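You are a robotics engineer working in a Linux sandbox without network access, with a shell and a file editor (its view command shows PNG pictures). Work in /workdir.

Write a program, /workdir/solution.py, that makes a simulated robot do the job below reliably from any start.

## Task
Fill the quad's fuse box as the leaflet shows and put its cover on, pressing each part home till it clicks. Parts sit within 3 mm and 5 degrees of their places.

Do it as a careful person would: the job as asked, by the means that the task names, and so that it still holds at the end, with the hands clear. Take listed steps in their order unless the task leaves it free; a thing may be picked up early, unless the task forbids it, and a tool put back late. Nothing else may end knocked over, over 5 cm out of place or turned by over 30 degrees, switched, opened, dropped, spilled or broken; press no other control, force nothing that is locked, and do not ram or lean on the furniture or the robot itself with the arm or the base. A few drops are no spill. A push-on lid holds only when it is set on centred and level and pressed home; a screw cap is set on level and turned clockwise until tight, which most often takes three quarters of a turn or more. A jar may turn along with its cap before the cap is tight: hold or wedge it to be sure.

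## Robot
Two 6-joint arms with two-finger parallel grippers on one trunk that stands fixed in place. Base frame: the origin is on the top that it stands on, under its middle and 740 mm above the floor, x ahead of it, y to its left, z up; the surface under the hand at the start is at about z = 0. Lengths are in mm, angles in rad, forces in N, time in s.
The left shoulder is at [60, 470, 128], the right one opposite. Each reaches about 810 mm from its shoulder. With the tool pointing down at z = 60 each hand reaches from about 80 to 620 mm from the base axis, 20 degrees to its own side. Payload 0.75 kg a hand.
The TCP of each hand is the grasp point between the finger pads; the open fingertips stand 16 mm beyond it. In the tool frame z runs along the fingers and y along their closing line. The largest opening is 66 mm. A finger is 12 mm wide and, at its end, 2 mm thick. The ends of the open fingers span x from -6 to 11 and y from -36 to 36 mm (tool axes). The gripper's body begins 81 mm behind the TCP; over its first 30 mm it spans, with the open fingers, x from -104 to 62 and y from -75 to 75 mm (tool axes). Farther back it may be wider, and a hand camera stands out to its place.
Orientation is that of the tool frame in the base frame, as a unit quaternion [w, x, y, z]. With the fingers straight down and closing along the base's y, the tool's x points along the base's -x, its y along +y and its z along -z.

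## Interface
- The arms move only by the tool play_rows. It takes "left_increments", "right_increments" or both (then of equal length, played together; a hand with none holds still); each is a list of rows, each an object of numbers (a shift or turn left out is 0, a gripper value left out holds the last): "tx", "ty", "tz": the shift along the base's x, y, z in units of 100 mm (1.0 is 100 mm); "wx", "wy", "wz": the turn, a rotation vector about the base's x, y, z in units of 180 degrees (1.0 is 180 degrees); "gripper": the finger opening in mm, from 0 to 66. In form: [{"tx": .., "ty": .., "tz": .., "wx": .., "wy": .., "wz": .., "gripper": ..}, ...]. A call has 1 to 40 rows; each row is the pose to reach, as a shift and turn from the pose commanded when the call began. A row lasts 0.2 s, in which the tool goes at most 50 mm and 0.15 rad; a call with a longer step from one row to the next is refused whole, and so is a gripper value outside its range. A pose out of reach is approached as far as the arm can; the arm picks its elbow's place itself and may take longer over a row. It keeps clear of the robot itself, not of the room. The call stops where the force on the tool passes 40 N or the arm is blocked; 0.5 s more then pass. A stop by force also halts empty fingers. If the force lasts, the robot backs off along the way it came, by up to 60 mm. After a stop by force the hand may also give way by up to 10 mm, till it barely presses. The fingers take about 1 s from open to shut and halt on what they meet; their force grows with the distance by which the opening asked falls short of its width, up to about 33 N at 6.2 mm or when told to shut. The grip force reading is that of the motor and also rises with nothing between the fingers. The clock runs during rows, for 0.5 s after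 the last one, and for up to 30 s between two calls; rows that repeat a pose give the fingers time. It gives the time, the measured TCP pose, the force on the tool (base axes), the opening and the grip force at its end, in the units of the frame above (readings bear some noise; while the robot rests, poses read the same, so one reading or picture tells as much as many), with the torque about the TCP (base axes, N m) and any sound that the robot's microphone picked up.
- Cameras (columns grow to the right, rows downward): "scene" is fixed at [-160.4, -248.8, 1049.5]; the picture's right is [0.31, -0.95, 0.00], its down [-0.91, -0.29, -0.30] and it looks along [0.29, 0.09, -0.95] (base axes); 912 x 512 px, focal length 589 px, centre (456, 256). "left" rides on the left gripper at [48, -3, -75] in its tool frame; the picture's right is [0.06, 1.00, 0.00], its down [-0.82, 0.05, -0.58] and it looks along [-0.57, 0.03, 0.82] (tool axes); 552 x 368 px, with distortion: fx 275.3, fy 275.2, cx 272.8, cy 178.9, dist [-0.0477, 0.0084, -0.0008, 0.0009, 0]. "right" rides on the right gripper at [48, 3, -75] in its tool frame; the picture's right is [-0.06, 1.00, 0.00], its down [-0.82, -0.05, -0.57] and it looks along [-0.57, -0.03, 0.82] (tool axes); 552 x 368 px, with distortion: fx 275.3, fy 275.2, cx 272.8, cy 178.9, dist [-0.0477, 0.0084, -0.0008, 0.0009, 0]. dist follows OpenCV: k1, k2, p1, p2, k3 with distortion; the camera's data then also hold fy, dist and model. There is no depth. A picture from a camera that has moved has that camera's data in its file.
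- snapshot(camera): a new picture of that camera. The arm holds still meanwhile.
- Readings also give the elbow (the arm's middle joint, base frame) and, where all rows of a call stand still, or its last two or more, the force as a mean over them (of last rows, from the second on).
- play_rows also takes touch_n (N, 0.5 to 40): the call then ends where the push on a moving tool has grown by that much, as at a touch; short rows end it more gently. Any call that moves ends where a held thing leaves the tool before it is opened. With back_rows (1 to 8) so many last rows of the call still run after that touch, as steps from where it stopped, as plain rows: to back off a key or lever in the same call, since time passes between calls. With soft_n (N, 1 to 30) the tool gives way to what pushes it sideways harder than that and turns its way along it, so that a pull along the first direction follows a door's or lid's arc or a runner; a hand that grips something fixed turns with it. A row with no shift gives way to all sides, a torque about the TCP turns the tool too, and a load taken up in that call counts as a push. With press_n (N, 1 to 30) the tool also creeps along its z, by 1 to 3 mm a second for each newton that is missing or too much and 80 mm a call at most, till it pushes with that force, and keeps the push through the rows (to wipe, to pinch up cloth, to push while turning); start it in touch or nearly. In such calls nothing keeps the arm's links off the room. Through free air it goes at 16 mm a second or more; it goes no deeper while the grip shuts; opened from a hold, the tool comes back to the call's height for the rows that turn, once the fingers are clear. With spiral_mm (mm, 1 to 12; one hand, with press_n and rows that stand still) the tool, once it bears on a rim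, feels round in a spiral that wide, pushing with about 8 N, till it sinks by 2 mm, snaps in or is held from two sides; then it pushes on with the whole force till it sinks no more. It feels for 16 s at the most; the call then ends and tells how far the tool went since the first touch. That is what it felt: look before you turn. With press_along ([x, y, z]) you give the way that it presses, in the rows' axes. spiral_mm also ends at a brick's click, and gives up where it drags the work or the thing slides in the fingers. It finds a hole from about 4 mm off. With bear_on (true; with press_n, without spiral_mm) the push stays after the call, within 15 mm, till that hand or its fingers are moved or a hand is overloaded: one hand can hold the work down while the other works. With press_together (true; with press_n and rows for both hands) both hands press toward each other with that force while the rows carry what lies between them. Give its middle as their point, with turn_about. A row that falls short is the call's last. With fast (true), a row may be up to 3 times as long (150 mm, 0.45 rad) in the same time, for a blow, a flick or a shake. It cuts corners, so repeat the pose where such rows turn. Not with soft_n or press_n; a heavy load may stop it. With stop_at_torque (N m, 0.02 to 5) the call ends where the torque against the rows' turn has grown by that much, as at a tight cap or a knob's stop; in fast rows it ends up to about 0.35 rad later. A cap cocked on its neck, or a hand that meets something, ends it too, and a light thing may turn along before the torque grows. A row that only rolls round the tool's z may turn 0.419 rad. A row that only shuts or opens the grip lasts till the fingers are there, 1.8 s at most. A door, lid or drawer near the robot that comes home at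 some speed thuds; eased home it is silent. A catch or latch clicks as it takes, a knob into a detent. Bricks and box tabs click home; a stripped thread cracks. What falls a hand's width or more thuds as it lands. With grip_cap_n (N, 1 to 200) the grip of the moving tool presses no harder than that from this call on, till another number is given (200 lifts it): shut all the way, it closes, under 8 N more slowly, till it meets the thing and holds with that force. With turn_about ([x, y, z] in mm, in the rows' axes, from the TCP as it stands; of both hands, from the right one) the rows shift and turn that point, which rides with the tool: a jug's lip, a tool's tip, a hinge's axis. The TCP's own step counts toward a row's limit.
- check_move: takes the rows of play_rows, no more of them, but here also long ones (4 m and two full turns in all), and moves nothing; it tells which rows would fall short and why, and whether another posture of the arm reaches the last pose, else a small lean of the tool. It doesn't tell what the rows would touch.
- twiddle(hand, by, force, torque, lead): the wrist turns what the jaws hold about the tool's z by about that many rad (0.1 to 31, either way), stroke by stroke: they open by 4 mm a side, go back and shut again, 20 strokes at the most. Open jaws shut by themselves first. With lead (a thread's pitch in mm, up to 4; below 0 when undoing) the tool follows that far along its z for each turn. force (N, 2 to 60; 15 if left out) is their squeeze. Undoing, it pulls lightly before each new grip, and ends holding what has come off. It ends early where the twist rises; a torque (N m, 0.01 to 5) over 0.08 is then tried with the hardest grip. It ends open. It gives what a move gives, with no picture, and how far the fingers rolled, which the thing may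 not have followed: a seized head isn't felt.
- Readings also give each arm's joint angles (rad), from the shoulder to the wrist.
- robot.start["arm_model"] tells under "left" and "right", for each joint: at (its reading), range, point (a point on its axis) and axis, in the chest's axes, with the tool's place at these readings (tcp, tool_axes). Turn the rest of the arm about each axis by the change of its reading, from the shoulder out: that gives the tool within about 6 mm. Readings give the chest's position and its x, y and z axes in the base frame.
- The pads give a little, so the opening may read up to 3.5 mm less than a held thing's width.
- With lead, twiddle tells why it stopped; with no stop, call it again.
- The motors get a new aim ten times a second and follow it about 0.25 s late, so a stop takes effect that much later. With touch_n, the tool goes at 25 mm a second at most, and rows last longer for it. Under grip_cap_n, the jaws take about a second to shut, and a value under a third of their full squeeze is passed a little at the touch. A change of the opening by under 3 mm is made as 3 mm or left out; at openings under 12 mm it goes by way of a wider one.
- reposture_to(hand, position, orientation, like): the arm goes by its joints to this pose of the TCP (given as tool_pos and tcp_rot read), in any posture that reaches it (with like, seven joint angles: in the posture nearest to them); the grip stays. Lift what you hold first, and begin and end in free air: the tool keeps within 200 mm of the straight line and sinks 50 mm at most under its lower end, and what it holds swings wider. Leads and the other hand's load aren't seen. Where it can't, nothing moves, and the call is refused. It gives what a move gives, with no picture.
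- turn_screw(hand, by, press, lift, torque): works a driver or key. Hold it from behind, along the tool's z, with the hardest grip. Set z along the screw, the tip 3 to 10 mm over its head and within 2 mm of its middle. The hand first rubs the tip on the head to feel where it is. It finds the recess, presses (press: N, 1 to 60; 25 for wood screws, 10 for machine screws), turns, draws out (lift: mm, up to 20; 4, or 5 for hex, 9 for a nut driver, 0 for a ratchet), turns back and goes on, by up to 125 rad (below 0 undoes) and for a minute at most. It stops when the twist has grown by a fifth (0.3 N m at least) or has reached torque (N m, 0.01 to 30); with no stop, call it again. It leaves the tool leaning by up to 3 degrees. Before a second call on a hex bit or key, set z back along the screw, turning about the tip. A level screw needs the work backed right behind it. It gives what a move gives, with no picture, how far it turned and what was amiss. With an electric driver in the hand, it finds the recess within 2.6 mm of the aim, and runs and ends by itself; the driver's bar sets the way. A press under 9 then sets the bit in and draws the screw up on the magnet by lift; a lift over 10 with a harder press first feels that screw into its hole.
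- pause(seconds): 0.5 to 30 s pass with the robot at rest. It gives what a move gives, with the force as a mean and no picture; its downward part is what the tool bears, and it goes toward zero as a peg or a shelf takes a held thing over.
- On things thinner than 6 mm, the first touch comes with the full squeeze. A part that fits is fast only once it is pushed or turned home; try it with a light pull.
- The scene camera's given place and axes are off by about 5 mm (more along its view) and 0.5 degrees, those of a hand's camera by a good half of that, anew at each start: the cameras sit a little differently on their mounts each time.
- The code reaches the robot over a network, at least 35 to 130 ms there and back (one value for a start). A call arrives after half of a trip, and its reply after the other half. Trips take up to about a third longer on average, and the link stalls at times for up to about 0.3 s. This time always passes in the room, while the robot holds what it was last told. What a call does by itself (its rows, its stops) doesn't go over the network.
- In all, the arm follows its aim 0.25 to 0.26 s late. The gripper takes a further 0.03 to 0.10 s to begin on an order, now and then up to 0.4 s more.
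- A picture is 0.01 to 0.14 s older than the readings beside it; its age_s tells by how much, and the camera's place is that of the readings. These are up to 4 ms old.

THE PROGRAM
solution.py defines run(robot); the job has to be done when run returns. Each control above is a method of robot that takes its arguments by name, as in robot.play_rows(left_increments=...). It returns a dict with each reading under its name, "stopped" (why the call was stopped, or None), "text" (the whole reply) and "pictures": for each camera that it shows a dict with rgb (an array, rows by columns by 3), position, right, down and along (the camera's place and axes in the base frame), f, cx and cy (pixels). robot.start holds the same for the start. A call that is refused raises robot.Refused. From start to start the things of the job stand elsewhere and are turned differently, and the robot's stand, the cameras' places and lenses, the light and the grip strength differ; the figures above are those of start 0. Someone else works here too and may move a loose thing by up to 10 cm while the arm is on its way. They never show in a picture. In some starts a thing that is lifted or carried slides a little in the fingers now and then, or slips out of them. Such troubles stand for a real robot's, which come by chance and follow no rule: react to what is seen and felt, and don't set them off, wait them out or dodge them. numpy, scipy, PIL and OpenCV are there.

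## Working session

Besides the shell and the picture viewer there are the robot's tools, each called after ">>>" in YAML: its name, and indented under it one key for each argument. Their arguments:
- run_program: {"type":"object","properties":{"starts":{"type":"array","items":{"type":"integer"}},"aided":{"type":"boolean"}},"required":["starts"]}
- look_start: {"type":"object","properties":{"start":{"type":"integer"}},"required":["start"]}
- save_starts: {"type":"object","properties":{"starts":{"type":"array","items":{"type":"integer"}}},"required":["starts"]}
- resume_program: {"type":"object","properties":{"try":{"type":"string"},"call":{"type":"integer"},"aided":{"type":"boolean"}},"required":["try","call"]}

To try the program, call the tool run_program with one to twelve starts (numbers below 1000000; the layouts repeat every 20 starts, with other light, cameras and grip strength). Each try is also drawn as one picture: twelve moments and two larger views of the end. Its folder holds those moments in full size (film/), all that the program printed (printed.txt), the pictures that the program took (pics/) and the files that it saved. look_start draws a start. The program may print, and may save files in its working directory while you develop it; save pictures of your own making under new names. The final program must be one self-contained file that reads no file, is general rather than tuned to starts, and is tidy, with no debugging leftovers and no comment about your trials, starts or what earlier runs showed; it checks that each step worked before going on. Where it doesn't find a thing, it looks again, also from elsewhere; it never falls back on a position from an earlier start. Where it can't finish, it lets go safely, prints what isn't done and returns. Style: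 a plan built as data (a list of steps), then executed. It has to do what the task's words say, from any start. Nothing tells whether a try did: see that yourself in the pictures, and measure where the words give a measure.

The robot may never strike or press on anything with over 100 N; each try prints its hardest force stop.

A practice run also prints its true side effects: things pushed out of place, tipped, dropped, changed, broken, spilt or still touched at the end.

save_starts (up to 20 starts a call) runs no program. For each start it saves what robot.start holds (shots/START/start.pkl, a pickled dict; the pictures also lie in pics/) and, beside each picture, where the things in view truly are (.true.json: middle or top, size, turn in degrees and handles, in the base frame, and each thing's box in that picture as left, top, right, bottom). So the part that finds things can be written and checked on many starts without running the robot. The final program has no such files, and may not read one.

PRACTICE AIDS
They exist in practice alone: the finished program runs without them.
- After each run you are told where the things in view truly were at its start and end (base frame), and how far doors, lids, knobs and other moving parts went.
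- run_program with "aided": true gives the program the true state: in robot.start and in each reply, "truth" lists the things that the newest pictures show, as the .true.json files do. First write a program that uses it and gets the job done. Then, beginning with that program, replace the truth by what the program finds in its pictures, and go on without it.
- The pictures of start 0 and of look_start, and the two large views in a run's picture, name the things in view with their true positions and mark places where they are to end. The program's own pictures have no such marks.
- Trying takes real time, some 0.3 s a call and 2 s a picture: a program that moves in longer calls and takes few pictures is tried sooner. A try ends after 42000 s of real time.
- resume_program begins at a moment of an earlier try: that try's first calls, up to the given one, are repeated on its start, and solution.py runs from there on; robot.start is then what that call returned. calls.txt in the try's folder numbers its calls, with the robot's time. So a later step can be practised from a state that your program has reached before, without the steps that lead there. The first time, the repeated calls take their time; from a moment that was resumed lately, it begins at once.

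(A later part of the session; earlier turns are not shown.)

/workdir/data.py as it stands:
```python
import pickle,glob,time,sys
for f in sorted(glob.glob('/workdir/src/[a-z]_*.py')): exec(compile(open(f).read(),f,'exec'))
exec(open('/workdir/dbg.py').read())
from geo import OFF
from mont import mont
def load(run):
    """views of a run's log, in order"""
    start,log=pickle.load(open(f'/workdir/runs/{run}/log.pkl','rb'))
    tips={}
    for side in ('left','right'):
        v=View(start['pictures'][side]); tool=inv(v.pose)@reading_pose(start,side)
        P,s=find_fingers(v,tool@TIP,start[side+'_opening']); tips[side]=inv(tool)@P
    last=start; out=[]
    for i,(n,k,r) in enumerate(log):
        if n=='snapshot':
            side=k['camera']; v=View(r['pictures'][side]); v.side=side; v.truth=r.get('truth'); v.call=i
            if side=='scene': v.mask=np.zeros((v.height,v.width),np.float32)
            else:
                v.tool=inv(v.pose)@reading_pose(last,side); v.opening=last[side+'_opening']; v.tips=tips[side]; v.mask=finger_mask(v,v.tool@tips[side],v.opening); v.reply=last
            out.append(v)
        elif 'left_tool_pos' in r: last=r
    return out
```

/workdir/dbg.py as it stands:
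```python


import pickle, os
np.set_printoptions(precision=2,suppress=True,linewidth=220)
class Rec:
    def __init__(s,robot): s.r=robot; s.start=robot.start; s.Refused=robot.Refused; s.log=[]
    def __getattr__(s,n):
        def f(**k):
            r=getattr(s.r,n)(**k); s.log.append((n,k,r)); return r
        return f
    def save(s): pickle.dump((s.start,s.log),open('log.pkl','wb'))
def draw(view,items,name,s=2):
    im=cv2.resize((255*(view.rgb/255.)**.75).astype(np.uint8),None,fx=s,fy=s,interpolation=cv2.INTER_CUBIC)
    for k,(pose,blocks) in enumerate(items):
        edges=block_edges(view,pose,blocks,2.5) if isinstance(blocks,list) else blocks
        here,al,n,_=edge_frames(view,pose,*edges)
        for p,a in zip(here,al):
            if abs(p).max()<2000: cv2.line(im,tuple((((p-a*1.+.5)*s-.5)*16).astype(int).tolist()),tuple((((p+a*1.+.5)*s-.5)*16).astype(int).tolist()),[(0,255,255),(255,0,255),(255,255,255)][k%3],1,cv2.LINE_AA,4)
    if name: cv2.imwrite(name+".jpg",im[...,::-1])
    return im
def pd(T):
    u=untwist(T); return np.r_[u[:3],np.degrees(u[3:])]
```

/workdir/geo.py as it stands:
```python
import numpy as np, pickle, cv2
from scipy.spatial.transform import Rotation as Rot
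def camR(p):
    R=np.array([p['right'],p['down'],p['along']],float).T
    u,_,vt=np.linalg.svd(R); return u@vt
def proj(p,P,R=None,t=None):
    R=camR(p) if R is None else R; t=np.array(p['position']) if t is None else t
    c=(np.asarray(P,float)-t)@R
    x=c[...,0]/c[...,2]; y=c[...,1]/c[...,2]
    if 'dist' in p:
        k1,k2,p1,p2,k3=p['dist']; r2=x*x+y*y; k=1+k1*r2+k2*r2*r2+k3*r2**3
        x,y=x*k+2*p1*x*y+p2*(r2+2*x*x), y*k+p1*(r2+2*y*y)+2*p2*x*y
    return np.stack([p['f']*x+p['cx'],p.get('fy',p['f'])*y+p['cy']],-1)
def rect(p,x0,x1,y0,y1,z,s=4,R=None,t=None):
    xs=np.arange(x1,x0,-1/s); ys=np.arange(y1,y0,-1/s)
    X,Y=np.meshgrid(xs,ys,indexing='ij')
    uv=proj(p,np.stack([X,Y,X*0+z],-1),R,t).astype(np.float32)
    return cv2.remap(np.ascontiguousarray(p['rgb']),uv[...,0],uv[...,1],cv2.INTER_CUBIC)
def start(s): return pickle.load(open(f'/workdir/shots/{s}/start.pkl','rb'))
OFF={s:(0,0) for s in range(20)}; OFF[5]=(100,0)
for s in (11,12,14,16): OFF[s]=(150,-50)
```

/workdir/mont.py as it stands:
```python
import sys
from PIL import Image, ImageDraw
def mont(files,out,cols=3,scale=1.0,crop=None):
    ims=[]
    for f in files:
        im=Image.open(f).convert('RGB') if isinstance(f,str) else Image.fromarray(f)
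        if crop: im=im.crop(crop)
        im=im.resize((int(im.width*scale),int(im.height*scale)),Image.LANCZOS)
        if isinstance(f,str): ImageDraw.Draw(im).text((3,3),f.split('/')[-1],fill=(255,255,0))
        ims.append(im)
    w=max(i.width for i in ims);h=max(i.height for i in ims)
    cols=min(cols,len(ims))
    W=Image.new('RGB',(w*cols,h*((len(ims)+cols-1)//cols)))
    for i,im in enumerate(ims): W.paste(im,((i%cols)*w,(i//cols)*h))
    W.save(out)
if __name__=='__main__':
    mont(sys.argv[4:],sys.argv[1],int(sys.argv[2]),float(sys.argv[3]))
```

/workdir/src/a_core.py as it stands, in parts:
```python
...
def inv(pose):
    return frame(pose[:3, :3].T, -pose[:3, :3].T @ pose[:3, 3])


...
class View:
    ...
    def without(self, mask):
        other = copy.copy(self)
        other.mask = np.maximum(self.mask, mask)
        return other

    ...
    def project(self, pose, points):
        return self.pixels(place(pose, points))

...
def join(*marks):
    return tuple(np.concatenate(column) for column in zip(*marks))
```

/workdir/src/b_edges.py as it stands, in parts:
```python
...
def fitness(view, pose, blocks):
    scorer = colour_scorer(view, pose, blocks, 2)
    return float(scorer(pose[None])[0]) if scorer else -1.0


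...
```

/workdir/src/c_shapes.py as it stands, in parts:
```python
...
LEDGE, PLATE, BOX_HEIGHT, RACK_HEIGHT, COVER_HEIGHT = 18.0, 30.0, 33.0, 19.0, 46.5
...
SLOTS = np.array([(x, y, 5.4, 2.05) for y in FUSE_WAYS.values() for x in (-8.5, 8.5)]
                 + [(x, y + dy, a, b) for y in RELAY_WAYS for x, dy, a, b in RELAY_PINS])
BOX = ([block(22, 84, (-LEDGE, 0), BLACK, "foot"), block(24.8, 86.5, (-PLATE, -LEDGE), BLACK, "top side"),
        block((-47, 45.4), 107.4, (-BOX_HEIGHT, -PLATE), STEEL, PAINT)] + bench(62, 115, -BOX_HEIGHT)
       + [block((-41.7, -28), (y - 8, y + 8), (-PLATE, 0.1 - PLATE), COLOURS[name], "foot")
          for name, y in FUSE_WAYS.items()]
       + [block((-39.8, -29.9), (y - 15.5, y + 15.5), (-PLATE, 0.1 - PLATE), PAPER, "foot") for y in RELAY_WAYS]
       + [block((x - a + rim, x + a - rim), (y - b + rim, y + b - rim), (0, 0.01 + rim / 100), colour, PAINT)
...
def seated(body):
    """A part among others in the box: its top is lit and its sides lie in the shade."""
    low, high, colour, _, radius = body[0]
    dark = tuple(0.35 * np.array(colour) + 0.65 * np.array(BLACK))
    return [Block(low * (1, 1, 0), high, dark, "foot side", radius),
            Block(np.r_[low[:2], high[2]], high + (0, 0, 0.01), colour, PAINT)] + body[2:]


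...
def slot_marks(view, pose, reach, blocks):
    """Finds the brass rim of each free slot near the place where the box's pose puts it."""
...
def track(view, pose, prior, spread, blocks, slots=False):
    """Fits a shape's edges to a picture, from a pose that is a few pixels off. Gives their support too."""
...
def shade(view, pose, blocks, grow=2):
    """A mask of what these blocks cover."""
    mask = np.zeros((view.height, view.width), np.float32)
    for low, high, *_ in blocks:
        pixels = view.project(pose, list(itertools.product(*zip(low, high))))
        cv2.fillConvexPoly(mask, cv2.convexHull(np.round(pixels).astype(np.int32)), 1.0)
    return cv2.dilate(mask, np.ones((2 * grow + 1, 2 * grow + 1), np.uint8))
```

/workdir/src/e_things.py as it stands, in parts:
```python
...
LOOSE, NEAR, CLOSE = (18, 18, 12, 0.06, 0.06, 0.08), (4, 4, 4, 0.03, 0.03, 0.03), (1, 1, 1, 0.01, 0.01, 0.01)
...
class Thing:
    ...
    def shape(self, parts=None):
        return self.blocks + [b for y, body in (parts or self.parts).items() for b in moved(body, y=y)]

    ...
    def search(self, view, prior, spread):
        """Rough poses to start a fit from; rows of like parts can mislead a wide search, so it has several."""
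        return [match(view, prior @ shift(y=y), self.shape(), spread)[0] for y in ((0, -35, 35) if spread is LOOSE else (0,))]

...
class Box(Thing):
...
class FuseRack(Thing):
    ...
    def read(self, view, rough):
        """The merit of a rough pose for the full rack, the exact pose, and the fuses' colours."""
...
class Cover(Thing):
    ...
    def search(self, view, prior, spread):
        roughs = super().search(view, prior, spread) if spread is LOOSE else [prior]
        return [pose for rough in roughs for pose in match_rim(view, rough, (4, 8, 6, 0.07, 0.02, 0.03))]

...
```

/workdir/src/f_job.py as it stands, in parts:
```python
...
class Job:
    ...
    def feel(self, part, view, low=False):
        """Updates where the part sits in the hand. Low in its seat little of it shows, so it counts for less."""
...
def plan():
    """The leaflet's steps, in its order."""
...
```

>>> run_program:
  starts: [31,26,32,51,46,23,27,28]
  aided: true

```text
start 31: the program ran to its end; ended at 404 s after 274 calls; force stops 0; side effects: fb green is still touched; picture: runs/018_start31/film.png
truly, at the start (base frame, mm): yellow maxi fuse middle [278.0, 50.0, 23.0], turned -90.0 degrees; green maxi fuse middle [278.0, 170.0, 23.0], turned -90.0 degrees; orange maxi fuse middle [278.0, 10.0, 23.0], turned -90.0 degrees; red maxi fuse middle [278.0, 90.0, 23.0], turned -90.0 degrees; blue maxi fuse middle [278.0, 210.0, 23.0], turned -90.0 degrees; cube relay middle [253.0, -331.0, 26.0], turned -90.0 degrees; cube relay middle [253.0, -389.0, 26.0], turned -90.0 degrees; clear fuse cover middle [335.0, -393.0, 23.0], turned -84.0 degrees; white maxi fuse middle [278.0, 130.0, 23.0], turned -90.0 degrees; fuse box leaflet middle [559.0, -379.0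, 133.0], turned -106.0 degrees
truly, at the end (base frame, mm): yellow maxi fuse middle [278.0, -97.0, 38.0], turned -90.0 degrees; green maxi fuse middle [279.0, -185.0, 102.0], turned -88.0 degrees; orange maxi fuse middle [278.0, 10.0, 23.0], turned -90.0 degrees; red maxi fuse middle [278.0, -79.0, 38.0], turned -90.0 degrees; blue maxi fuse middle [278.0, 210.0, 23.0], turned -90.0 degrees; cube relay middle [253.0, -331.0, 26.0], turned -90.0 degrees; cube relay middle [253.0, -389.0, 26.0], turned -90.0 degrees; clear fuse cover middle [335.0, -393.0, 23.0], turned -84.0 degrees; fuse box leaflet middle [559.0, -379.0, 133.0], turned -106.0 degrees
183 FAULT it doesn't click
235 FAULT it doesn't find its way in
243 FAULT the fuse box isn't where it was seen
249 FAULT the fuse box isn't where it was seen
255 FAULT the fuse box isn't where it was seen
261 FAULT the fuse box isn't where it was seen
267 FAULT the fuse box isn't where it was seen
273 FAULT the fuse box isn't where it was seen
Stopped: the fuse box isn't where it was seen. Not done: fit the green fuse, fit the orange fuse, fit the blue fuse, fit the winch relay, fit the lamps relay, fit the cover, take the hands clear
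cpu 119

start 26: the program ran to its end; ended at 572 s after 451 calls; force stops 0; side effects: none; picture: runs/018_start26/film.png
truly, at the start (base frame, mm): yellow maxi fuse middle [128.0, 100.0, 23.0], turned -90.0 degrees; green maxi fuse middle [128.0, 220.0, 23.0], turned -90.0 degrees; orange maxi fuse middle [128.0, 60.0, 23.0], turned -90.0 degrees; red maxi fuse middle [128.0, 140.0, 23.0], turned -90.0 degrees; blue maxi fuse middle [128.0, 260.0, 23.0], turned -90.0 degrees; cube relay middle [103.0, -281.0, 26.0], turned -90.0 degrees; cube relay middle [103.0, -339.0, 26.0], turned -90.0 degrees; clear fuse cover middle [198.0, -269.0, 23.0], turned -105.0 degrees; fuse box leaflet middle [377.0, -332.0, 133.0], turned -87.0 degrees; white maxi fuse middle [128.0, 180.0, 23.0], turned -90.0 degrees; flashlight middle [438.0, 485.0, 22.0], turned -35.0 degrees
truly, at the end (base frame, mm): yellow maxi fuse middle [128.0, -47.0, 39.0], turned -90.0 degrees; green maxi fuse middle [128.0, -101.0, 38.0], turned -90.0 degrees; orange maxi fuse middle [128.0, -83.0, 38.0], turned -90.0 degrees; red maxi fuse middle [127.0, -29.0, 38.0], turned -90.0 degrees; blue maxi fuse middle [127.0, -65.0, 39.0], turned -90.0 degrees; cube relay middle [128.0, -129.0, 41.0], turned -90.0 degrees; cube relay middle [128.0, -163.0, 41.0], turned -90.0 degrees; clear fuse cover middle [128.0, -100.0, 40.0], turned -90.0 degrees; fuse box leaflet middle [377.0, -332.0, 133.0], turned -87.0 degrees; flashlight middle [438.0, 485.0, 22.0], turned -35.0 degrees; white maxi fuse middle [128.0, 180.0, 23.0], turned -90.0 degrees
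The fuse box is filled and covered.
cpu 111

start 32: the program ran to its end; ended at 712 s after 542 calls; force stops 0; side effects: none; picture: runs/018_start32/film.png
truly, at the start (base frame, mm): yellow maxi fuse middle [278.0, 50.0, 23.0], turned -90.0 degrees; green maxi fuse middle [278.0, 170.0, 23.0], turned -90.0 degrees; orange maxi fuse middle [278.0, 10.0, 23.0], turned -90.0 degrees; red maxi fuse middle [278.0, 90.0, 23.0], turned -90.0 degrees; blue maxi fuse middle [278.0, 210.0, 23.0], turned -90.0 degrees; cube relay middle [253.0, -331.0, 26.0], turned -90.0 degrees; cube relay middle [253.0, -389.0, 26.0], turned -90.0 degrees; clear fuse cover middle [330.0, -445.0, 23.0], turned -93.0 degrees; white maxi fuse middle [278.0, 130.0, 23.0], turned -90.0 degrees; fuse box leaflet middle [531.0, -395.0, 133.0], turned -83.0 degrees
truly, at the end (base frame, mm): yellow maxi fuse middle [279.0, -97.0, 38.0], turned -90.0 degrees; green maxi fuse middle [277.0, -151.0, 39.0], turned -90.0 degrees; orange maxi fuse middle [278.0, -133.0, 38.0], turned -90.0 degrees; red maxi fuse middle [279.0, -79.0, 38.0], turned -90.0 degrees; blue maxi fuse middle [277.0, -115.0, 38.0], turned -90.0 degrees; cube relay middle [278.0, -179.0, 41.0], turned -90.0 degrees; cube relay middle [278.0, -212.0, 41.0], turned -88.0 degrees; clear fuse cover middle [278.0, -150.0, 40.0], turned -90.0 degrees; fuse box leaflet middle [531.0, -395.0, 133.0], turned -83.0 degrees; white maxi fuse middle [278.0, 130.0, 23.0], turned -90.0 degrees
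423 FAULT it doesn't find its way in
The fuse box is filled and covered.
cpu 132

start 51: the program ran to its end; ended at 592 s after 470 calls; force stops 0; side effects: none; picture: runs/018_start51/film.png
truly, at the start (base frame, mm): yellow maxi fuse middle [278.0, 50.0, 23.0], turned -90.0 degrees; green maxi fuse middle [278.0, 170.0, 23.0], turned -90.0 degrees; orange maxi fuse middle [278.0, 10.0, 23.0], turned -90.0 degrees; red maxi fuse middle [278.0, 90.0, 23.0], turned -90.0 degrees; blue maxi fuse middle [278.0, 210.0, 23.0], turned -90.0 degrees; cube relay middle [253.0, -331.0, 26.0], turned -90.0 degrees; cube relay middle [253.0, -389.0, 26.0], turned -90.0 degrees; clear fuse cover middle [335.0, -393.0, 23.0], turned -84.0 degrees; white maxi fuse middle [278.0, 130.0, 23.0], turned -90.0 degrees; fuse box leaflet middle [559.0, -379.0, 133.0], turned -106.0 degrees
truly, at the end (base frame, mm): yellow maxi fuse middle [278.0, -97.0, 38.0], turned -90.0 degrees; green maxi fuse middle [277.0, -151.0, 38.0], turned -90.0 degrees; orange maxi fuse middle [277.0, -133.0, 38.0], turned -90.0 degrees; red maxi fuse middle [277.0, -79.0, 38.0], turned -90.0 degrees; blue maxi fuse middle [278.0, -115.0, 38.0], turned -90.0 degrees; cube relay middle [278.0, -179.0, 40.0], turned -91.0 degrees; cube relay middle [278.0, -213.0, 40.0], turned -90.0 degrees; clear fuse cover middle [278.0, -150.0, 40.0], turned -90.0 degrees; fuse box leaflet middle [559.0, -379.0, 133.0], turned -106.0 degrees; white maxi fuse middle [278.0, 130.0, 23.0], turned -90.0 degrees
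The fuse box is filled and covered.
cpu 111

start 46: the program ran to its end; ended at 584 s after 449 calls; force stops 0; side effects: none; picture: runs/018_start46/film.png
truly, at the start (base frame, mm): yellow maxi fuse middle [128.0, 100.0, 23.0], turned -90.0 degrees; green maxi fuse middle [128.0, 220.0, 23.0], turned -90.0 degrees; orange maxi fuse middle [128.0, 60.0, 23.0], turned -90.0 degrees; red maxi fuse middle [128.0, 140.0, 23.0], turned -90.0 degrees; blue maxi fuse middle [128.0, 260.0, 23.0], turned -90.0 degrees; cube relay middle [103.0, -281.0, 26.0], turned -90.0 degrees; cube relay middle [103.0, -339.0, 26.0], turned -90.0 degrees; clear fuse cover middle [198.0, -269.0, 23.0], turned -105.0 degrees; fuse box leaflet middle [377.0, -332.0, 133.0], turned -87.0 degrees; white maxi fuse middle [128.0, 180.0, 23.0], turned -90.0 degrees; flashlight middle [438.0, 485.0, 22.0], turned -35.0 degrees
truly, at the end (base frame, mm): yellow maxi fuse middle [128.0, -47.0, 38.0], turned -90.0 degrees; green maxi fuse middle [128.0, -101.0, 38.0], turned -90.0 degrees; orange maxi fuse middle [128.0, -83.0, 38.0], turned -90.0 degrees; red maxi fuse middle [129.0, -29.0, 38.0], turned -90.0 degrees; blue maxi fuse middle [128.0, -65.0, 38.0], turned -90.0 degrees; cube relay middle [128.0, -129.0, 40.0], turned -90.0 degrees; cube relay middle [128.0, -163.0, 41.0], turned -90.0 degrees; clear fuse cover middle [128.0, -100.0, 40.0], turned -90.0 degrees; fuse box leaflet middle [377.0, -332.0, 133.0], turned -87.0 degrees; flashlight middle [438.0, 485.0, 22.0], turned -35.0 degrees; white maxi fuse middle [128.0, 180.0, 23.0], turned -90.0 degrees
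The fuse box is filled and covered.
cpu 110

start 23: the program ran to its end; ended at 606 s after 464 calls; force stops 0; side effects: none; picture: runs/018_start23/film.png
truly, at the start (base frame, mm): yellow maxi fuse middle [128.0, 100.0, 23.0], turned -90.0 degrees; green maxi fuse middle [128.0, 220.0, 23.0], turned -90.0 degrees; orange maxi fuse middle [128.0, 60.0, 23.0], turned -90.0 degrees; red maxi fuse middle [128.0, 140.0, 23.0], turned -90.0 degrees; blue maxi fuse middle [128.0, 260.0, 23.0], turned -90.0 degrees; cube relay middle [103.0, -281.0, 26.0], turned -90.0 degrees; cube relay middle [103.0, -339.0, 26.0], turned -90.0 degrees; clear fuse cover middle [197.0, -316.0, 23.0], turned -91.0 degrees; fuse box leaflet middle [404.0, -342.0, 133.0], turned -82.0 degrees; white maxi fuse middle [128.0, 180.0, 23.0], turned -90.0 degrees; flashlight middle [438.0, 485.0, 22.0], turned -35.0 degrees
truly, at the end (base frame, mm): yellow maxi fuse middle [127.0, -47.0, 38.0], turned -90.0 degrees; green maxi fuse middle [128.0, -101.0, 39.0], turned -90.0 degrees; orange maxi fuse middle [127.0, -83.0, 38.0], turned -90.0 degrees; red maxi fuse middle [129.0, -29.0, 38.0], turned -90.0 degrees; blue maxi fuse middle [127.0, -65.0, 38.0], turned -90.0 degrees; cube relay middle [128.0, -129.0, 41.0], turned -90.0 degrees; cube relay middle [128.0, -163.0, 40.0], turned -90.0 degrees; clear fuse cover middle [128.0, -100.0, 40.0], turned -90.0 degrees; fuse box leaflet middle [404.0, -342.0, 133.0], turned -82.0 degrees; flashlight middle [438.0, 485.0, 22.0], turned -35.0 degrees; white maxi fuse middle [128.0, 180.0, 23.0], turned -90.0 degrees
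The fuse box is filled and covered.
cpu 114

start 27: the program ran to its end; ended at 587 s after 459 calls; force stops 0; side effects: none; picture: runs/018_start27/film.png
truly, at the start (base frame, mm): yellow maxi fuse middle [128.0, 100.0, 23.0], turned -90.0 degrees; green maxi fuse middle [128.0, 220.0, 23.0], turned -90.0 degrees; orange maxi fuse middle [128.0, 60.0, 23.0], turned -90.0 degrees; red maxi fuse middle [128.0, 140.0, 23.0], turned -90.0 degrees; blue maxi fuse middle [128.0, 260.0, 23.0], turned -90.0 degrees; cube relay middle [103.0, -281.0, 26.0], turned -90.0 degrees; cube relay middle [103.0, -339.0, 26.0], turned -90.0 degrees; clear fuse cover middle [212.0, -279.0, 23.0], turned -100.0 degrees; fuse box leaflet middle [373.0, -312.0, 133.0], turned -91.0 degrees; white maxi fuse middle [128.0, 180.0, 23.0], turned -90.0 degrees; flashlight middle [438.0, 485.0, 22.0], turned -35.0 degrees
truly, at the end (base frame, mm): yellow maxi fuse middle [129.0, -47.0, 38.0], turned -90.0 degrees; green maxi fuse middle [129.0, -101.0, 38.0], turned -90.0 degrees; orange maxi fuse middle [129.0, -83.0, 38.0], turned -90.0 degrees; red maxi fuse middle [129.0, -29.0, 38.0], turned -90.0 degrees; blue maxi fuse middle [129.0, -65.0, 38.0], turned -90.0 degrees; cube relay middle [128.0, -128.0, 41.0], turned -90.0 degrees; cube relay middle [128.0, -163.0, 40.0], turned -90.0 degrees; clear fuse cover middle [128.0, -100.0, 40.0], turned -90.0 degrees; fuse box leaflet middle [373.0, -312.0, 133.0], turned -91.0 degrees; flashlight middle [438.0, 485.0, 22.0], turned -35.0 degrees; white maxi fuse middle [128.0, 180.0, 23.0], turned -90.0 degrees
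The fuse box is filled and covered.
cpu 117

start 28: the program ran to its end; ended at 560 s after 441 calls; force stops 0; side effects: none; picture: runs/018_start28/film.png
truly, at the start (base frame, mm): yellow maxi fuse middle [128.0, 100.0, 23.0], turned -90.0 degrees; green maxi fuse middle [128.0, 220.0, 23.0], turned -90.0 degrees; orange maxi fuse middle [128.0, 60.0, 23.0], turned -90.0 degrees; red maxi fuse middle [128.0, 140.0, 23.0], turned -90.0 degrees; blue maxi fuse middle [128.0, 260.0, 23.0], turned -90.0 degrees; cube relay middle [103.0, -281.0, 26.0], turned -90.0 degrees; cube relay middle [103.0, -339.0, 26.0], turned -90.0 degrees; clear fuse cover middle [248.0, -317.0, 23.0], turned -104.0 degrees; fuse box leaflet middle [420.0, -343.0, 133.0], turned -91.0 degrees; white maxi fuse middle [128.0, 180.0, 23.0], turned -90.0 degrees
truly, at the end (base frame, mm): yellow maxi fuse middle [127.0, -47.0, 38.0], turned -90.0 degrees; green maxi fuse middle [127.0, -101.0, 38.0], turned -90.0 degrees; orange maxi fuse middle [127.0, -83.0, 38.0], turned -90.0 degrees; red maxi fuse middle [128.0, -29.0, 38.0], turned -90.0 degrees; blue maxi fuse middle [127.0, -65.0, 38.0], turned -90.0 degrees; cube relay middle [128.0, -129.0, 41.0], turned -90.0 degrees; cube relay middle [128.0, -163.0, 40.0], turned -90.0 degrees; clear fuse cover middle [128.0, -100.0, 40.0], turned -90.0 degrees; fuse box leaflet middle [420.0, -343.0, 133.0], turned -91.0 degrees; flashlight middle [438.0, 485.0, 22.0], turned -35.0 degrees; white maxi fuse middle [128.0, 180.0, 23.0], turned -90.0 degrees
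The fuse box is filled and covered.
cpu 107
```

```bash
cd /workdir && cat > fin.py <<'E'
import pickle,sys,glob,numpy as np
for d in sorted(glob.glob(f'runs/{sys.argv[1]}_*')):
    start,log=pickle.load(open(d+'/log.pkl','rb')); last={}
    for n,k,r in log:
        for t in r.get('truth') or []:
            key=t['name'].split()[0]
            if key=='cube': key+=str(int(round((t['centre'][1]+(50 if t['centre'][0]>240 else 0)+129)/34))) if t['centre'][2]<45 and t['centre'][1]>-230 else 'x'
            last[key]=t
    print(d[5:],' '.join(f"{k[:3]}{t['tilt']}" for k,t in last.items() if k not in('white','fuse','flashlight','cubex')))
E
python fin.py 018; awk '$1>=128 && $1<=250' runs/018_start31/notes.txt | cut -c1-150 | awk 'NR<=34 || (NR>34 && NR%3==0) || /fault|see|feel|hover|SHORT/'
```

```text
018_start23 yel1 gre0 ora0 red0 blu0 cle0 cub1 cub0
018_start26 yel0 gre0 ora0 red0 blu1 cle0 cub1 cub1
018_start27 yel0 gre0 ora0 red0 blu1 cle0 cub3 cub1
018_start28 yel0 gre0 ora0 red1 blu0 cle0 cub1 cub0
018_start31 yel1 gre4 ora0 red1 blu0 cle0
018_start32 yel0 gre0 ora0 red0 blu0 cle0 cub1 cub3
018_start46 yel0 gre1 ora0 red0 blu0 cle0 cub1 cub1
018_start51 yel0 gre3 ora0 red0 blu1 cle0 cub0 cub0
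130 see fuse rack m 1.93 w 4 [0.7 0.3 0. 0. 0. 0.1]
132 see fuse rack m 1.91 w 4 [ 0.2 0.6 -0.2 0.1 -0. 0. ]
138 feel green fuse s 0.74 [ 0.1 1.1 0.5 0.1 -0.1 0.2] 28.2
138 lifted [ 10.4 317.9] h 43.2 [-1. -0.3 0.1] [-1. 0. -3.] ([283.0, 170.0, 85.0], 0, -90.0)
142 feel green fuse s 0.74 [ 0.1 0.8 -3. -0.9 0.1 -0.1] 28.5
142 see fuse box m 1.54 w 4 [-1.7 -4.3 7.9 -0.3 -0.7 -0.5]
142 hover [1.9 4.1] h 46.1 [-0.4 1. 0.1] [ 4. -10. 1.] ([281.0, -151.0, 95.0], 1, -90.0)
144 feel green fuse s 0.74 S [ 0.1 0.7 -3. -1.1 0.2 -0.1] 28.5
144 see fuse box m 1.45 w 4 [-0.5 1.3 -0.3 -1.5 -1.2 0.4]
144 hover [ 0.3 -1.3] h 42.6 [ 1.4 0.9 -0.1] [-3. 6. -0.] ([278.0, -154.0, 91.0], 1, -90.0)
146 feel green fuse s 0.71 S [ 0.1 0.9 -3. -0.8 0.2 -0.2] 28.5
146 see fuse box m 1.44 w 4 [-0.5 0.1 2.1 0.4 -3.1 -0.1]
146 hover [ 1. -0.7] h 20.7 [-0.4 3.3 -0.4] [ 5. -8. -0.] ([277.0, -154.0, 72.0], 3, -90.0)
148 feel green fuse s 0.71 S [ 0.1 0.6 -3.1 -0.9 0.1 -0.2] 28.5
148 see fuse box m 1.35 w 1 [-2.1 -4.5 -2.3 0.2 -1.8 0.2]
148 hover [2.4 4.7] h 19.6 [-0.1 1.9 0. ] [ 3. -8. -1.] ([275.0, -153.0, 69.0], 5, -90.0)
149 sink [0. 0.] [-0.1 1.9] h 19.1 [-0.1 -0.1 -0.1] [-2. 6. -0.] ([272.0, -156.0, 68.0], 7, -90.0)
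150 sink [0. 0.] [ 0.3 -0.2] h 19.3 [-0.2 -0.4 -0.2] [-3. 7. -1.] ([273.0, -158.0, 68.0], 8, -90.0)
151 sink [0. 0.] [-0.3 0.6] h 14.5 [0.4 0.5 0.2] [-2. 4. -0.] ([273.0, -157.0, 63.0], 7, -89.0)
152 sink [0. 0.] [-0.3 0.2] h 11.8 [ 0.1 -0.5 -0.1] [ 3. -8. 0.] ([272.0, -158.0, 61.0], 8, -90.0)
153 sink [0. 0.] [-0.8 1. ] h 9.2 [0.1 0.2 0.2] [ 1. -2. 1.] ([272.0, -157.0, 58.0], 7, -89.0)
154 sink [0. 0.] [ 0.9 -0.7] h 11.4 [-0.1 0.2 0.1] [-3. 6. -1.] ([273.0, -159.0, 61.0], 7, -90.0)
155 sink [0. 0.] [-0.1 0.2] h 9.4 [ 0.1 -0.2 -0.1] [ 2. -6. 0.] ([273.0, -158.0, 58.0], 7, -90.0)
156 sink [0. 0.] [-0.2 0.5] h 6.9 [-0.2 0.2 -0. ] [ 0. -2. 2.] ([273.0, -158.0, 56.0], 7, -90.0)
157 feel green fuse s 0.73 S [ 0.2 0.5 -3.1 -1.5 0. -0.1] 28.5
158 sink [-0.2 0.4] [-0.5 0.8] h 3.3 [ 0.2 0.2 -0.1] [-3. 7. -1.] ([273.0, -157.0, 52.0], 7, -90.0)
159 sink [-0.4 0.6] [0.3 0.3] h 2.4 [ 0.2 -0.3 -0.1] [ 1. -1. 5.] ([273.0, -158.0, 51.0], 7, -90.0)
160 sink [-0. 0.5] [ 0.5 -0. ] h 2.6 [-0.1 0.1 0.1] [ 2. -4. -1.] ([274.0, -158.0, 52.0], 7, -90.0)
161 sink [0.2 0.2] [ 0.7 -0.4] h 2.2 [-0.4 -0.3 0.1] [ 2. -2. 11.] ([274.0, -158.0, 51.0], 7, -89.0)
162 sink [ 0.5 -0.1] [0.3 0.3] h 2.2 [-0.1 -0.2 0.2] [-2. 4. 3.] ([273.0, -158.0, 51.0], 7, -90.0)
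163 sink [0.4 0.1] [0.3 0.2] h 2.2 [-0. 0.4 0.2] [-3. 7. 6.] ([274.0, -158.0, 51.0], 6, -89.0)
164 sink [0.3 0.2] [0.4 0. ] h 2.2 [-0.1 0. -0.4] [-0. 0. 12.] ([274.0, -158.0, 51.0], 7, -90.0)
165 sink [0.4 0.1] [ 0.6 -0.3] h 2.1 [ 0. -0.3 0.4] [ 0. 1. 15.] ([274.0, -158.0, 51.0], 7, -89.0)
166 sink [ 0.5 -0.1] [ 0.6 -0.5] h 2.0 [-0.2 0.4 0.2] [ 0. 0. 15.] ([274.0, -158.0, 51.0], 6, -89.0)
168 sink [ 0.7 -0.6] [ 0.7 -1. ] h 1.8 [ 0.1 -0.1 0. ] [-1. 4. 15.] ([274.0, -158.0, 51.0], 7, -89.0)
171 sink [ 0.9 -1.6] [ 1.1 -1.8] h 1.2 [-0.1 0.3 0. ] [-0. 1. 20.] ([274.0, -159.0, 51.0], 6, -89.0)
174 sink [ 1.3 -2. ] [ 1.4 -2.3] h 1.1 [ 0. 0.1 -0.1] [-2. 3. 22.] ([274.0, -159.0, 51.0], 7, -89.0)
177 sink [ 1.5 -2.6] [ 1.4 -2.7] h 0.3 [-0. 0.2 0. ] [-2. 1. 24.] ([274.0, -159.0, 51.0], 8, -89.0)
180 sink [ 1.6 -3.2] [ 1.6 -3.5] h -1.0 [ 0.1 -0.1 0. ] [-2. 3. 27.] ([274.0, -160.0, 51.0], 10, -89.0)
183 relaxed [1.2 1.6] h -6.9 [ 0.7 0.3 -0. ] [-0. 1. -1.] ([274.0, -157.0, 51.0], 7, -88.0)
183 fault it doesn't click
189 feel green fuse s 0.59 [-0.1 1.2 6. 4.9 1.9 0.6] 28.2
189 see fuse box m 1.34 w 4 [ -1.3 -14.6 -0.2 2.9 1.7 -1.1]
189 hover [-2.7 20. ] h 66.8 [3.1 0.2 2. ] [ 0. -2. 2.] ([267.0, -157.0, 116.0], 7, -88.0)
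191 feel green fuse s 0.57 S [-0.1 1.1 5.9 5.1 2. 0.4] 28.2
191 see fuse box m 1.36 w 4 [-1. -1.6 -3. -1.7 -2.6 0.3]
191 hover [2.9 2.7] h 42.5 [ 1.8 2.7 -0.5] [-1. 6. 0.] ([271.0, -172.0, 89.0], 6, -90.0)
193 feel green fuse s 0.58 S [-0.2 1.1 5.9 5. 1.9 0.4] 28.2
193 see fuse box m 1.53 w 4 [ 2.7 0.3 -7.3 0.1 5. 0.2]
193 hover [-4.6 -1.1] h 31.1 [-0. -4.8 -0.3] [ 3. -8. -1.] ([268.0, -175.0, 71.0], 8, -90.0)
196 feel green fuse s 0.58 S [-0.1 1.1 6. 4.6 1.9 0.4] 28.2
196 see fuse box m 1.53 w 1 [ 0.3 0.2 0.4 -0.3 0.4 -0.2]
196 hover [ 0.3 -0.5] h 16.7 [-0. -0.5 0.2] [-2. 7. -1.] ([275.0, -174.0, 56.0], 3, -90.0)
198 sink [0. 0.] [ 0.8 -0.5] h 16.2 [-0. 0.1 -0.1] [ 2. -4. -1.] ([276.0, -173.0, 56.0], 3, -90.0)
201 sink [0. 0.] [ 0.5 -1. ] h 11.0 [-0.5 -0. 0.1] [ 1. -1. 9.] ([276.0, -174.0, 51.0], 3, -90.0)
204 sink [0. 0.] [-0.8 -0.4] h 11.2 [-0.1 0.2 -0. ] [1. 1. 9.] ([275.0, -173.0, 51.0], 3, -90.0)
207 sink [0. 1.] [-0.5 1.6] h 11.4 [ 0.1 -0.2 -0.5] [ 2. -7. 3.] ([275.0, -171.0, 51.0], 3, -91.0)
210 sink [ 0. -1.] [ 1. -1.1] h 11.0 [-0.1 -0.2 -0.1] [ 0. 2. 11.] ([276.0, -174.0, 51.0], 3, -90.0)
213 sink [ 1.3 -0.5] [ 0.9 -1.2] h 11.0 [-0.1 -0. -0.1] [ 2. -7. 4.] ([276.0, -174.0, 51.0], 3, -90.0)
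216 sink [1.3 0.6] [0.4 0.6] h 11.0 [-0.1 -0. -0.1] [ 3. -9. 7.] ([276.0, -172.0, 51.0], 3, -90.0)
219 sink [-1.3 0.6] [0.3 1. ] h 11.0 [ 0. -0.3 -0.1] [ 3. -5. 8.] ([275.0, -172.0, 51.0], 4, -90.0)
222 sink [-1.3 0.6] [0.2 0.4] h 10.7 [0.3 0.1 0.2] [-1. 9. 14.] ([275.0, -173.0, 51.0], 5, -90.0)
225 sink [-1.3 -0.5] [-0.4 -0.9] h 10.2 [-0.1 0. -0.1] [-1. 11. 15.] ([275.0, -173.0, 51.0], 7, -90.0)
228 sink [ 0. -1.9] [-1. -1.8] h 10.0 [0.1 0.2 0.1] [-1. 9. 15.] ([274.0, -174.0, 51.0], 9, -89.0)
231 sink [0. 1.9] [-2.1 1.8] h 10.0 [-0.1 -0. -0.1] [ 4. -10. 8.] ([273.0, -170.0, 51.0], 10, -90.0)
234 sink [0. 1.9] [-1.8 1. ] h 9.6 [-0.1 -0.4 -0.3] [-1. -8. 9.] ([273.0, -171.0, 51.0], 13, -90.0)
235 fault it doesn't find its way in
241 feel green fuse s 0.69 [ 0.1 2.4 3.8 23. 0.3 0.1] 28.2
241 see fuse box m 1.32 w 4 [ -1.5 -10.2 0.8 3.7 2.4 0.8]
241 hover [ 0.7 19.3] h 58.0 [14.6 -4.2 -0.3] [-3. 7. -1.] ([276.0, -171.0, 100.0], 13, -90.0)
243 feel green fuse s 0.70 S [ 0.1 2.4 3.8 23.2 0.3 0. ] 28.2
243 see fuse box m -1.00 w 4 [ 1.3 -3.4 -3.3 -2.9 0.1 -1.2]
243 see fuse box m -1.00 w 18 [ 1.4 -3.3 -3.6 -3.4 0.4 -1.3]
243 fault the fuse box isn't where it was seen
249 feel green fuse s 0.70 S [ 0.1 2.4 3.9 23.3 0.2 0.1] 28.2
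249 see fuse box m -1.00 w 4 [-0.3 -4.4 -1.5 0. 0.9 -0. ]
249 see fuse box m -1.00 w 18 [ 0. -4.8 -2.1 -0.3 1.2 -0.2]
249 fault the fuse box isn't where it was seen
```

```bash
cd /workdir/runs/018_start31 && ls d1[49]*see.jpg d243*; python ../../mont.py ../../v/a.jpg 3 0.5 d142_see.jpg d144_see.jpg d146_see.jpg d148_see.jpg d189_see.jpg d193_see.jpg; grep -E "see fuse box" notes.txt | head -12
```

```text
d142_see.jpg
d144_see.jpg
d146_see.jpg
d148_see.jpg
d191_see.jpg
d193_see.jpg
d196_see.jpg
d243_feel.jpg
d243_see.jpg
33 see fuse box m 1.69 w 18 [-9.2 19.2 -2. 0.5 2.6 1.6]
35 see fuse box m 1.66 w 4 [ 0.9 1. 0.6 0.2 -0.2 0.3]
37 see fuse box m 1.69 w 4 [ 0.7 -0.4 0.1 -0.1 0.1 0. ]
41 see fuse box m 1.51 w 1 [ 0.4 -0.1 -0.2 -0.1 0.2 -0.1]
86 see fuse box m 1.66 w 4 [-1.3 0.1 1.9 0.2 -0.5 0.1]
88 see fuse box m 1.64 w 4 [ 0.7 0.2 0.1 0.1 -0.2 0.1]
92 see fuse box m 1.56 w 4 [ 0.9 -0.3 -0.5 -0.2 0.1 0.1]
95 see fuse box m 1.55 w 1 [-0.1 -0.2 0.3 -0. 0.1 -0. ]
142 see fuse box m 1.54 w 4 [-1.7 -4.3 7.9 -0.3 -0.7 -0.5]
144 see fuse box m 1.45 w 4 [-0.5 1.3 -0.3 -1.5 -1.2 0.4]
146 see fuse box m 1.44 w 4 [-0.5 0.1 2.1 0.4 -3.1 -0.1]
148 see fuse box m 1.35 w 1 [-2.1 -4.5 -2.3 0.2 -1.8 0.2]
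```

View /workdir/v/a.jpg

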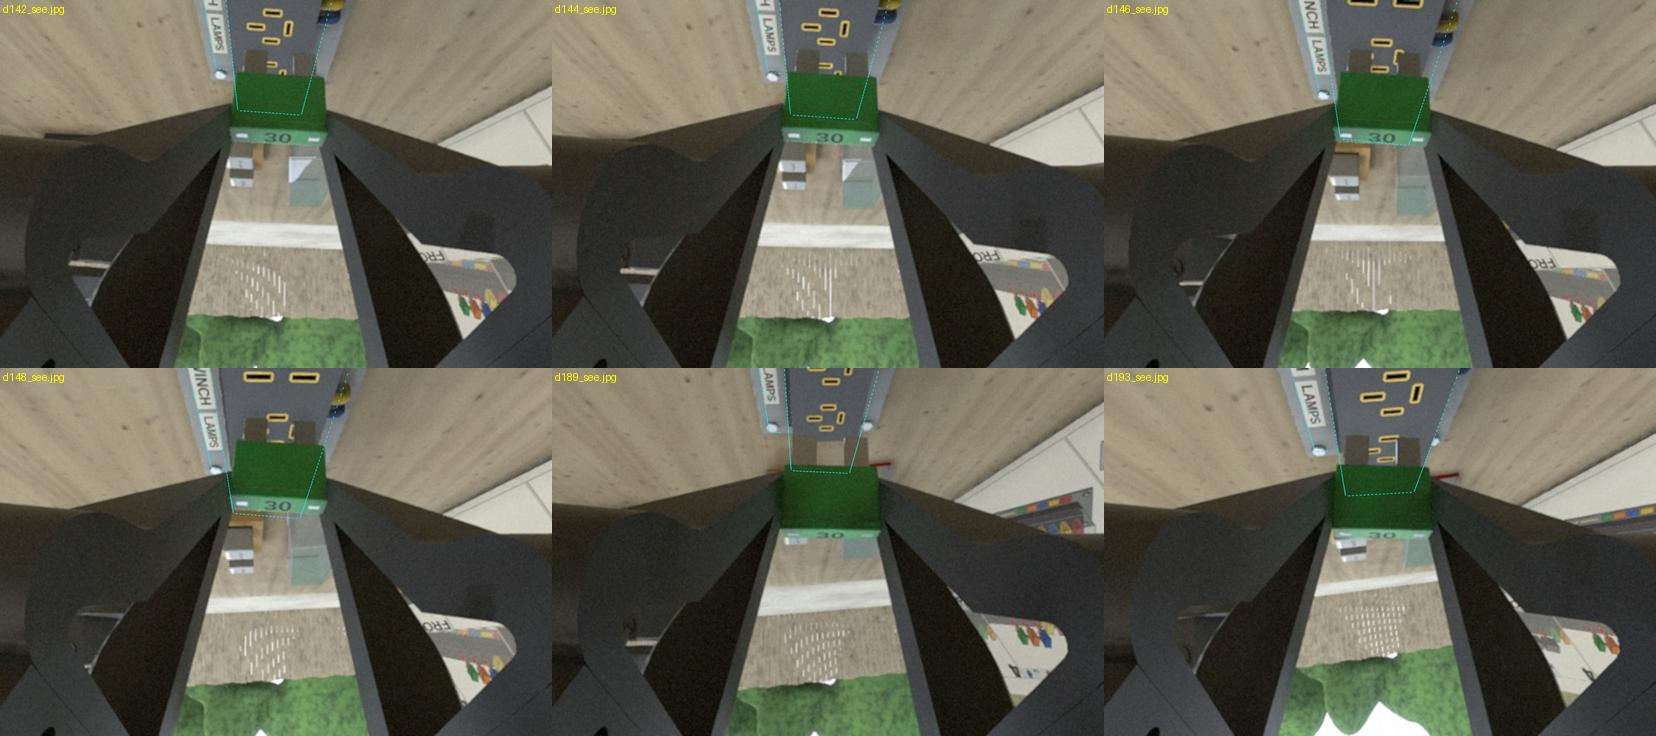

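```bash
cd /workdir && cat > t_box.py <<'E'
exec(open('data.py').read())
PARTS={p[2].name:p[2] for p in plan() if len(p)>2 and isinstance(p[2],Part)}
BY={p.seat[1,3]:p for p in PARTS.values() if p.name!='cover'}
def boxcases(run):
    views={v.call+1:v for v in load(run)}; notes=pickle.load(open(f'runs/{run}/notes.pkl','rb')); feel={}
    for t in notes:
        if t[1]=='feel': feel[t[0]]=t
        if t[1]=='see' and t[2]=='fuse box' and not t[7] and t[0] in feel:
            f=feel[t[0]]; part=PARTS[f[2]]; v=views[t[0]]
            v=v.without(shade(v,f[7]@t[8],part.body+part.kind.extras))
            box=Box("fuse box", BOX, BOX_HEIGHT,{y:seated(BY[y].body) for y in t[6]})
            yield t[0],part,v,box,inv(v.pose)@t[4],inv(v.pose)@t[3],f[7]@t[8]
def slots(im,v,pose,s=2,col=(255,0,0)):
    for x,y,a,b in SLOTS:
        p=(v.project(pose,[(x,y,0)])[0]+.5)*s-.5; cv2.circle(im,tuple(np.round(p).astype(int).tolist()),2,col,-1)
if __name__=='__main__':
    ims=[]
    for n,part,v,box,prior,got,held in boxcases('018_start31'):
        if n==142:
            for st in [prior]+box.search(v,prior,NEAR):
                pose,share=track(v,st,prior,NEAR,box.shape(),slots=True)
                print(pd(inv(prior)@st).round(1),pd(inv(prior)@pose).round(1),share,fitness(v,pose,box.shape()),len(slot_marks(v,pose,2,box.shape())[0])//2)
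                im=draw(v,[(pose,box.shape())],None,4); slots(im,v,pose,4); ims.append(im[0:500,750:1450])
            im=draw(v,[(prior,box.shape())],None,4); slots(im,v,prior,4); ims.append(im[0:500,750:1450])
    mont(ims,'v/a.png',3,.8)
E
python t_box.py
```

```text
[0. 0. 0. 0. 0. 0.] [-0.   0.   3.1  1.4  0.2 -0.7] 0.625 0.6248958706855774 0
[-1.  -6.   8.9  0.9 -2.1 -2.4] [-1.7 -4.3  8.  -0.3 -0.7 -0.5] 0.864406779661017 0.6552730202674866 0
```

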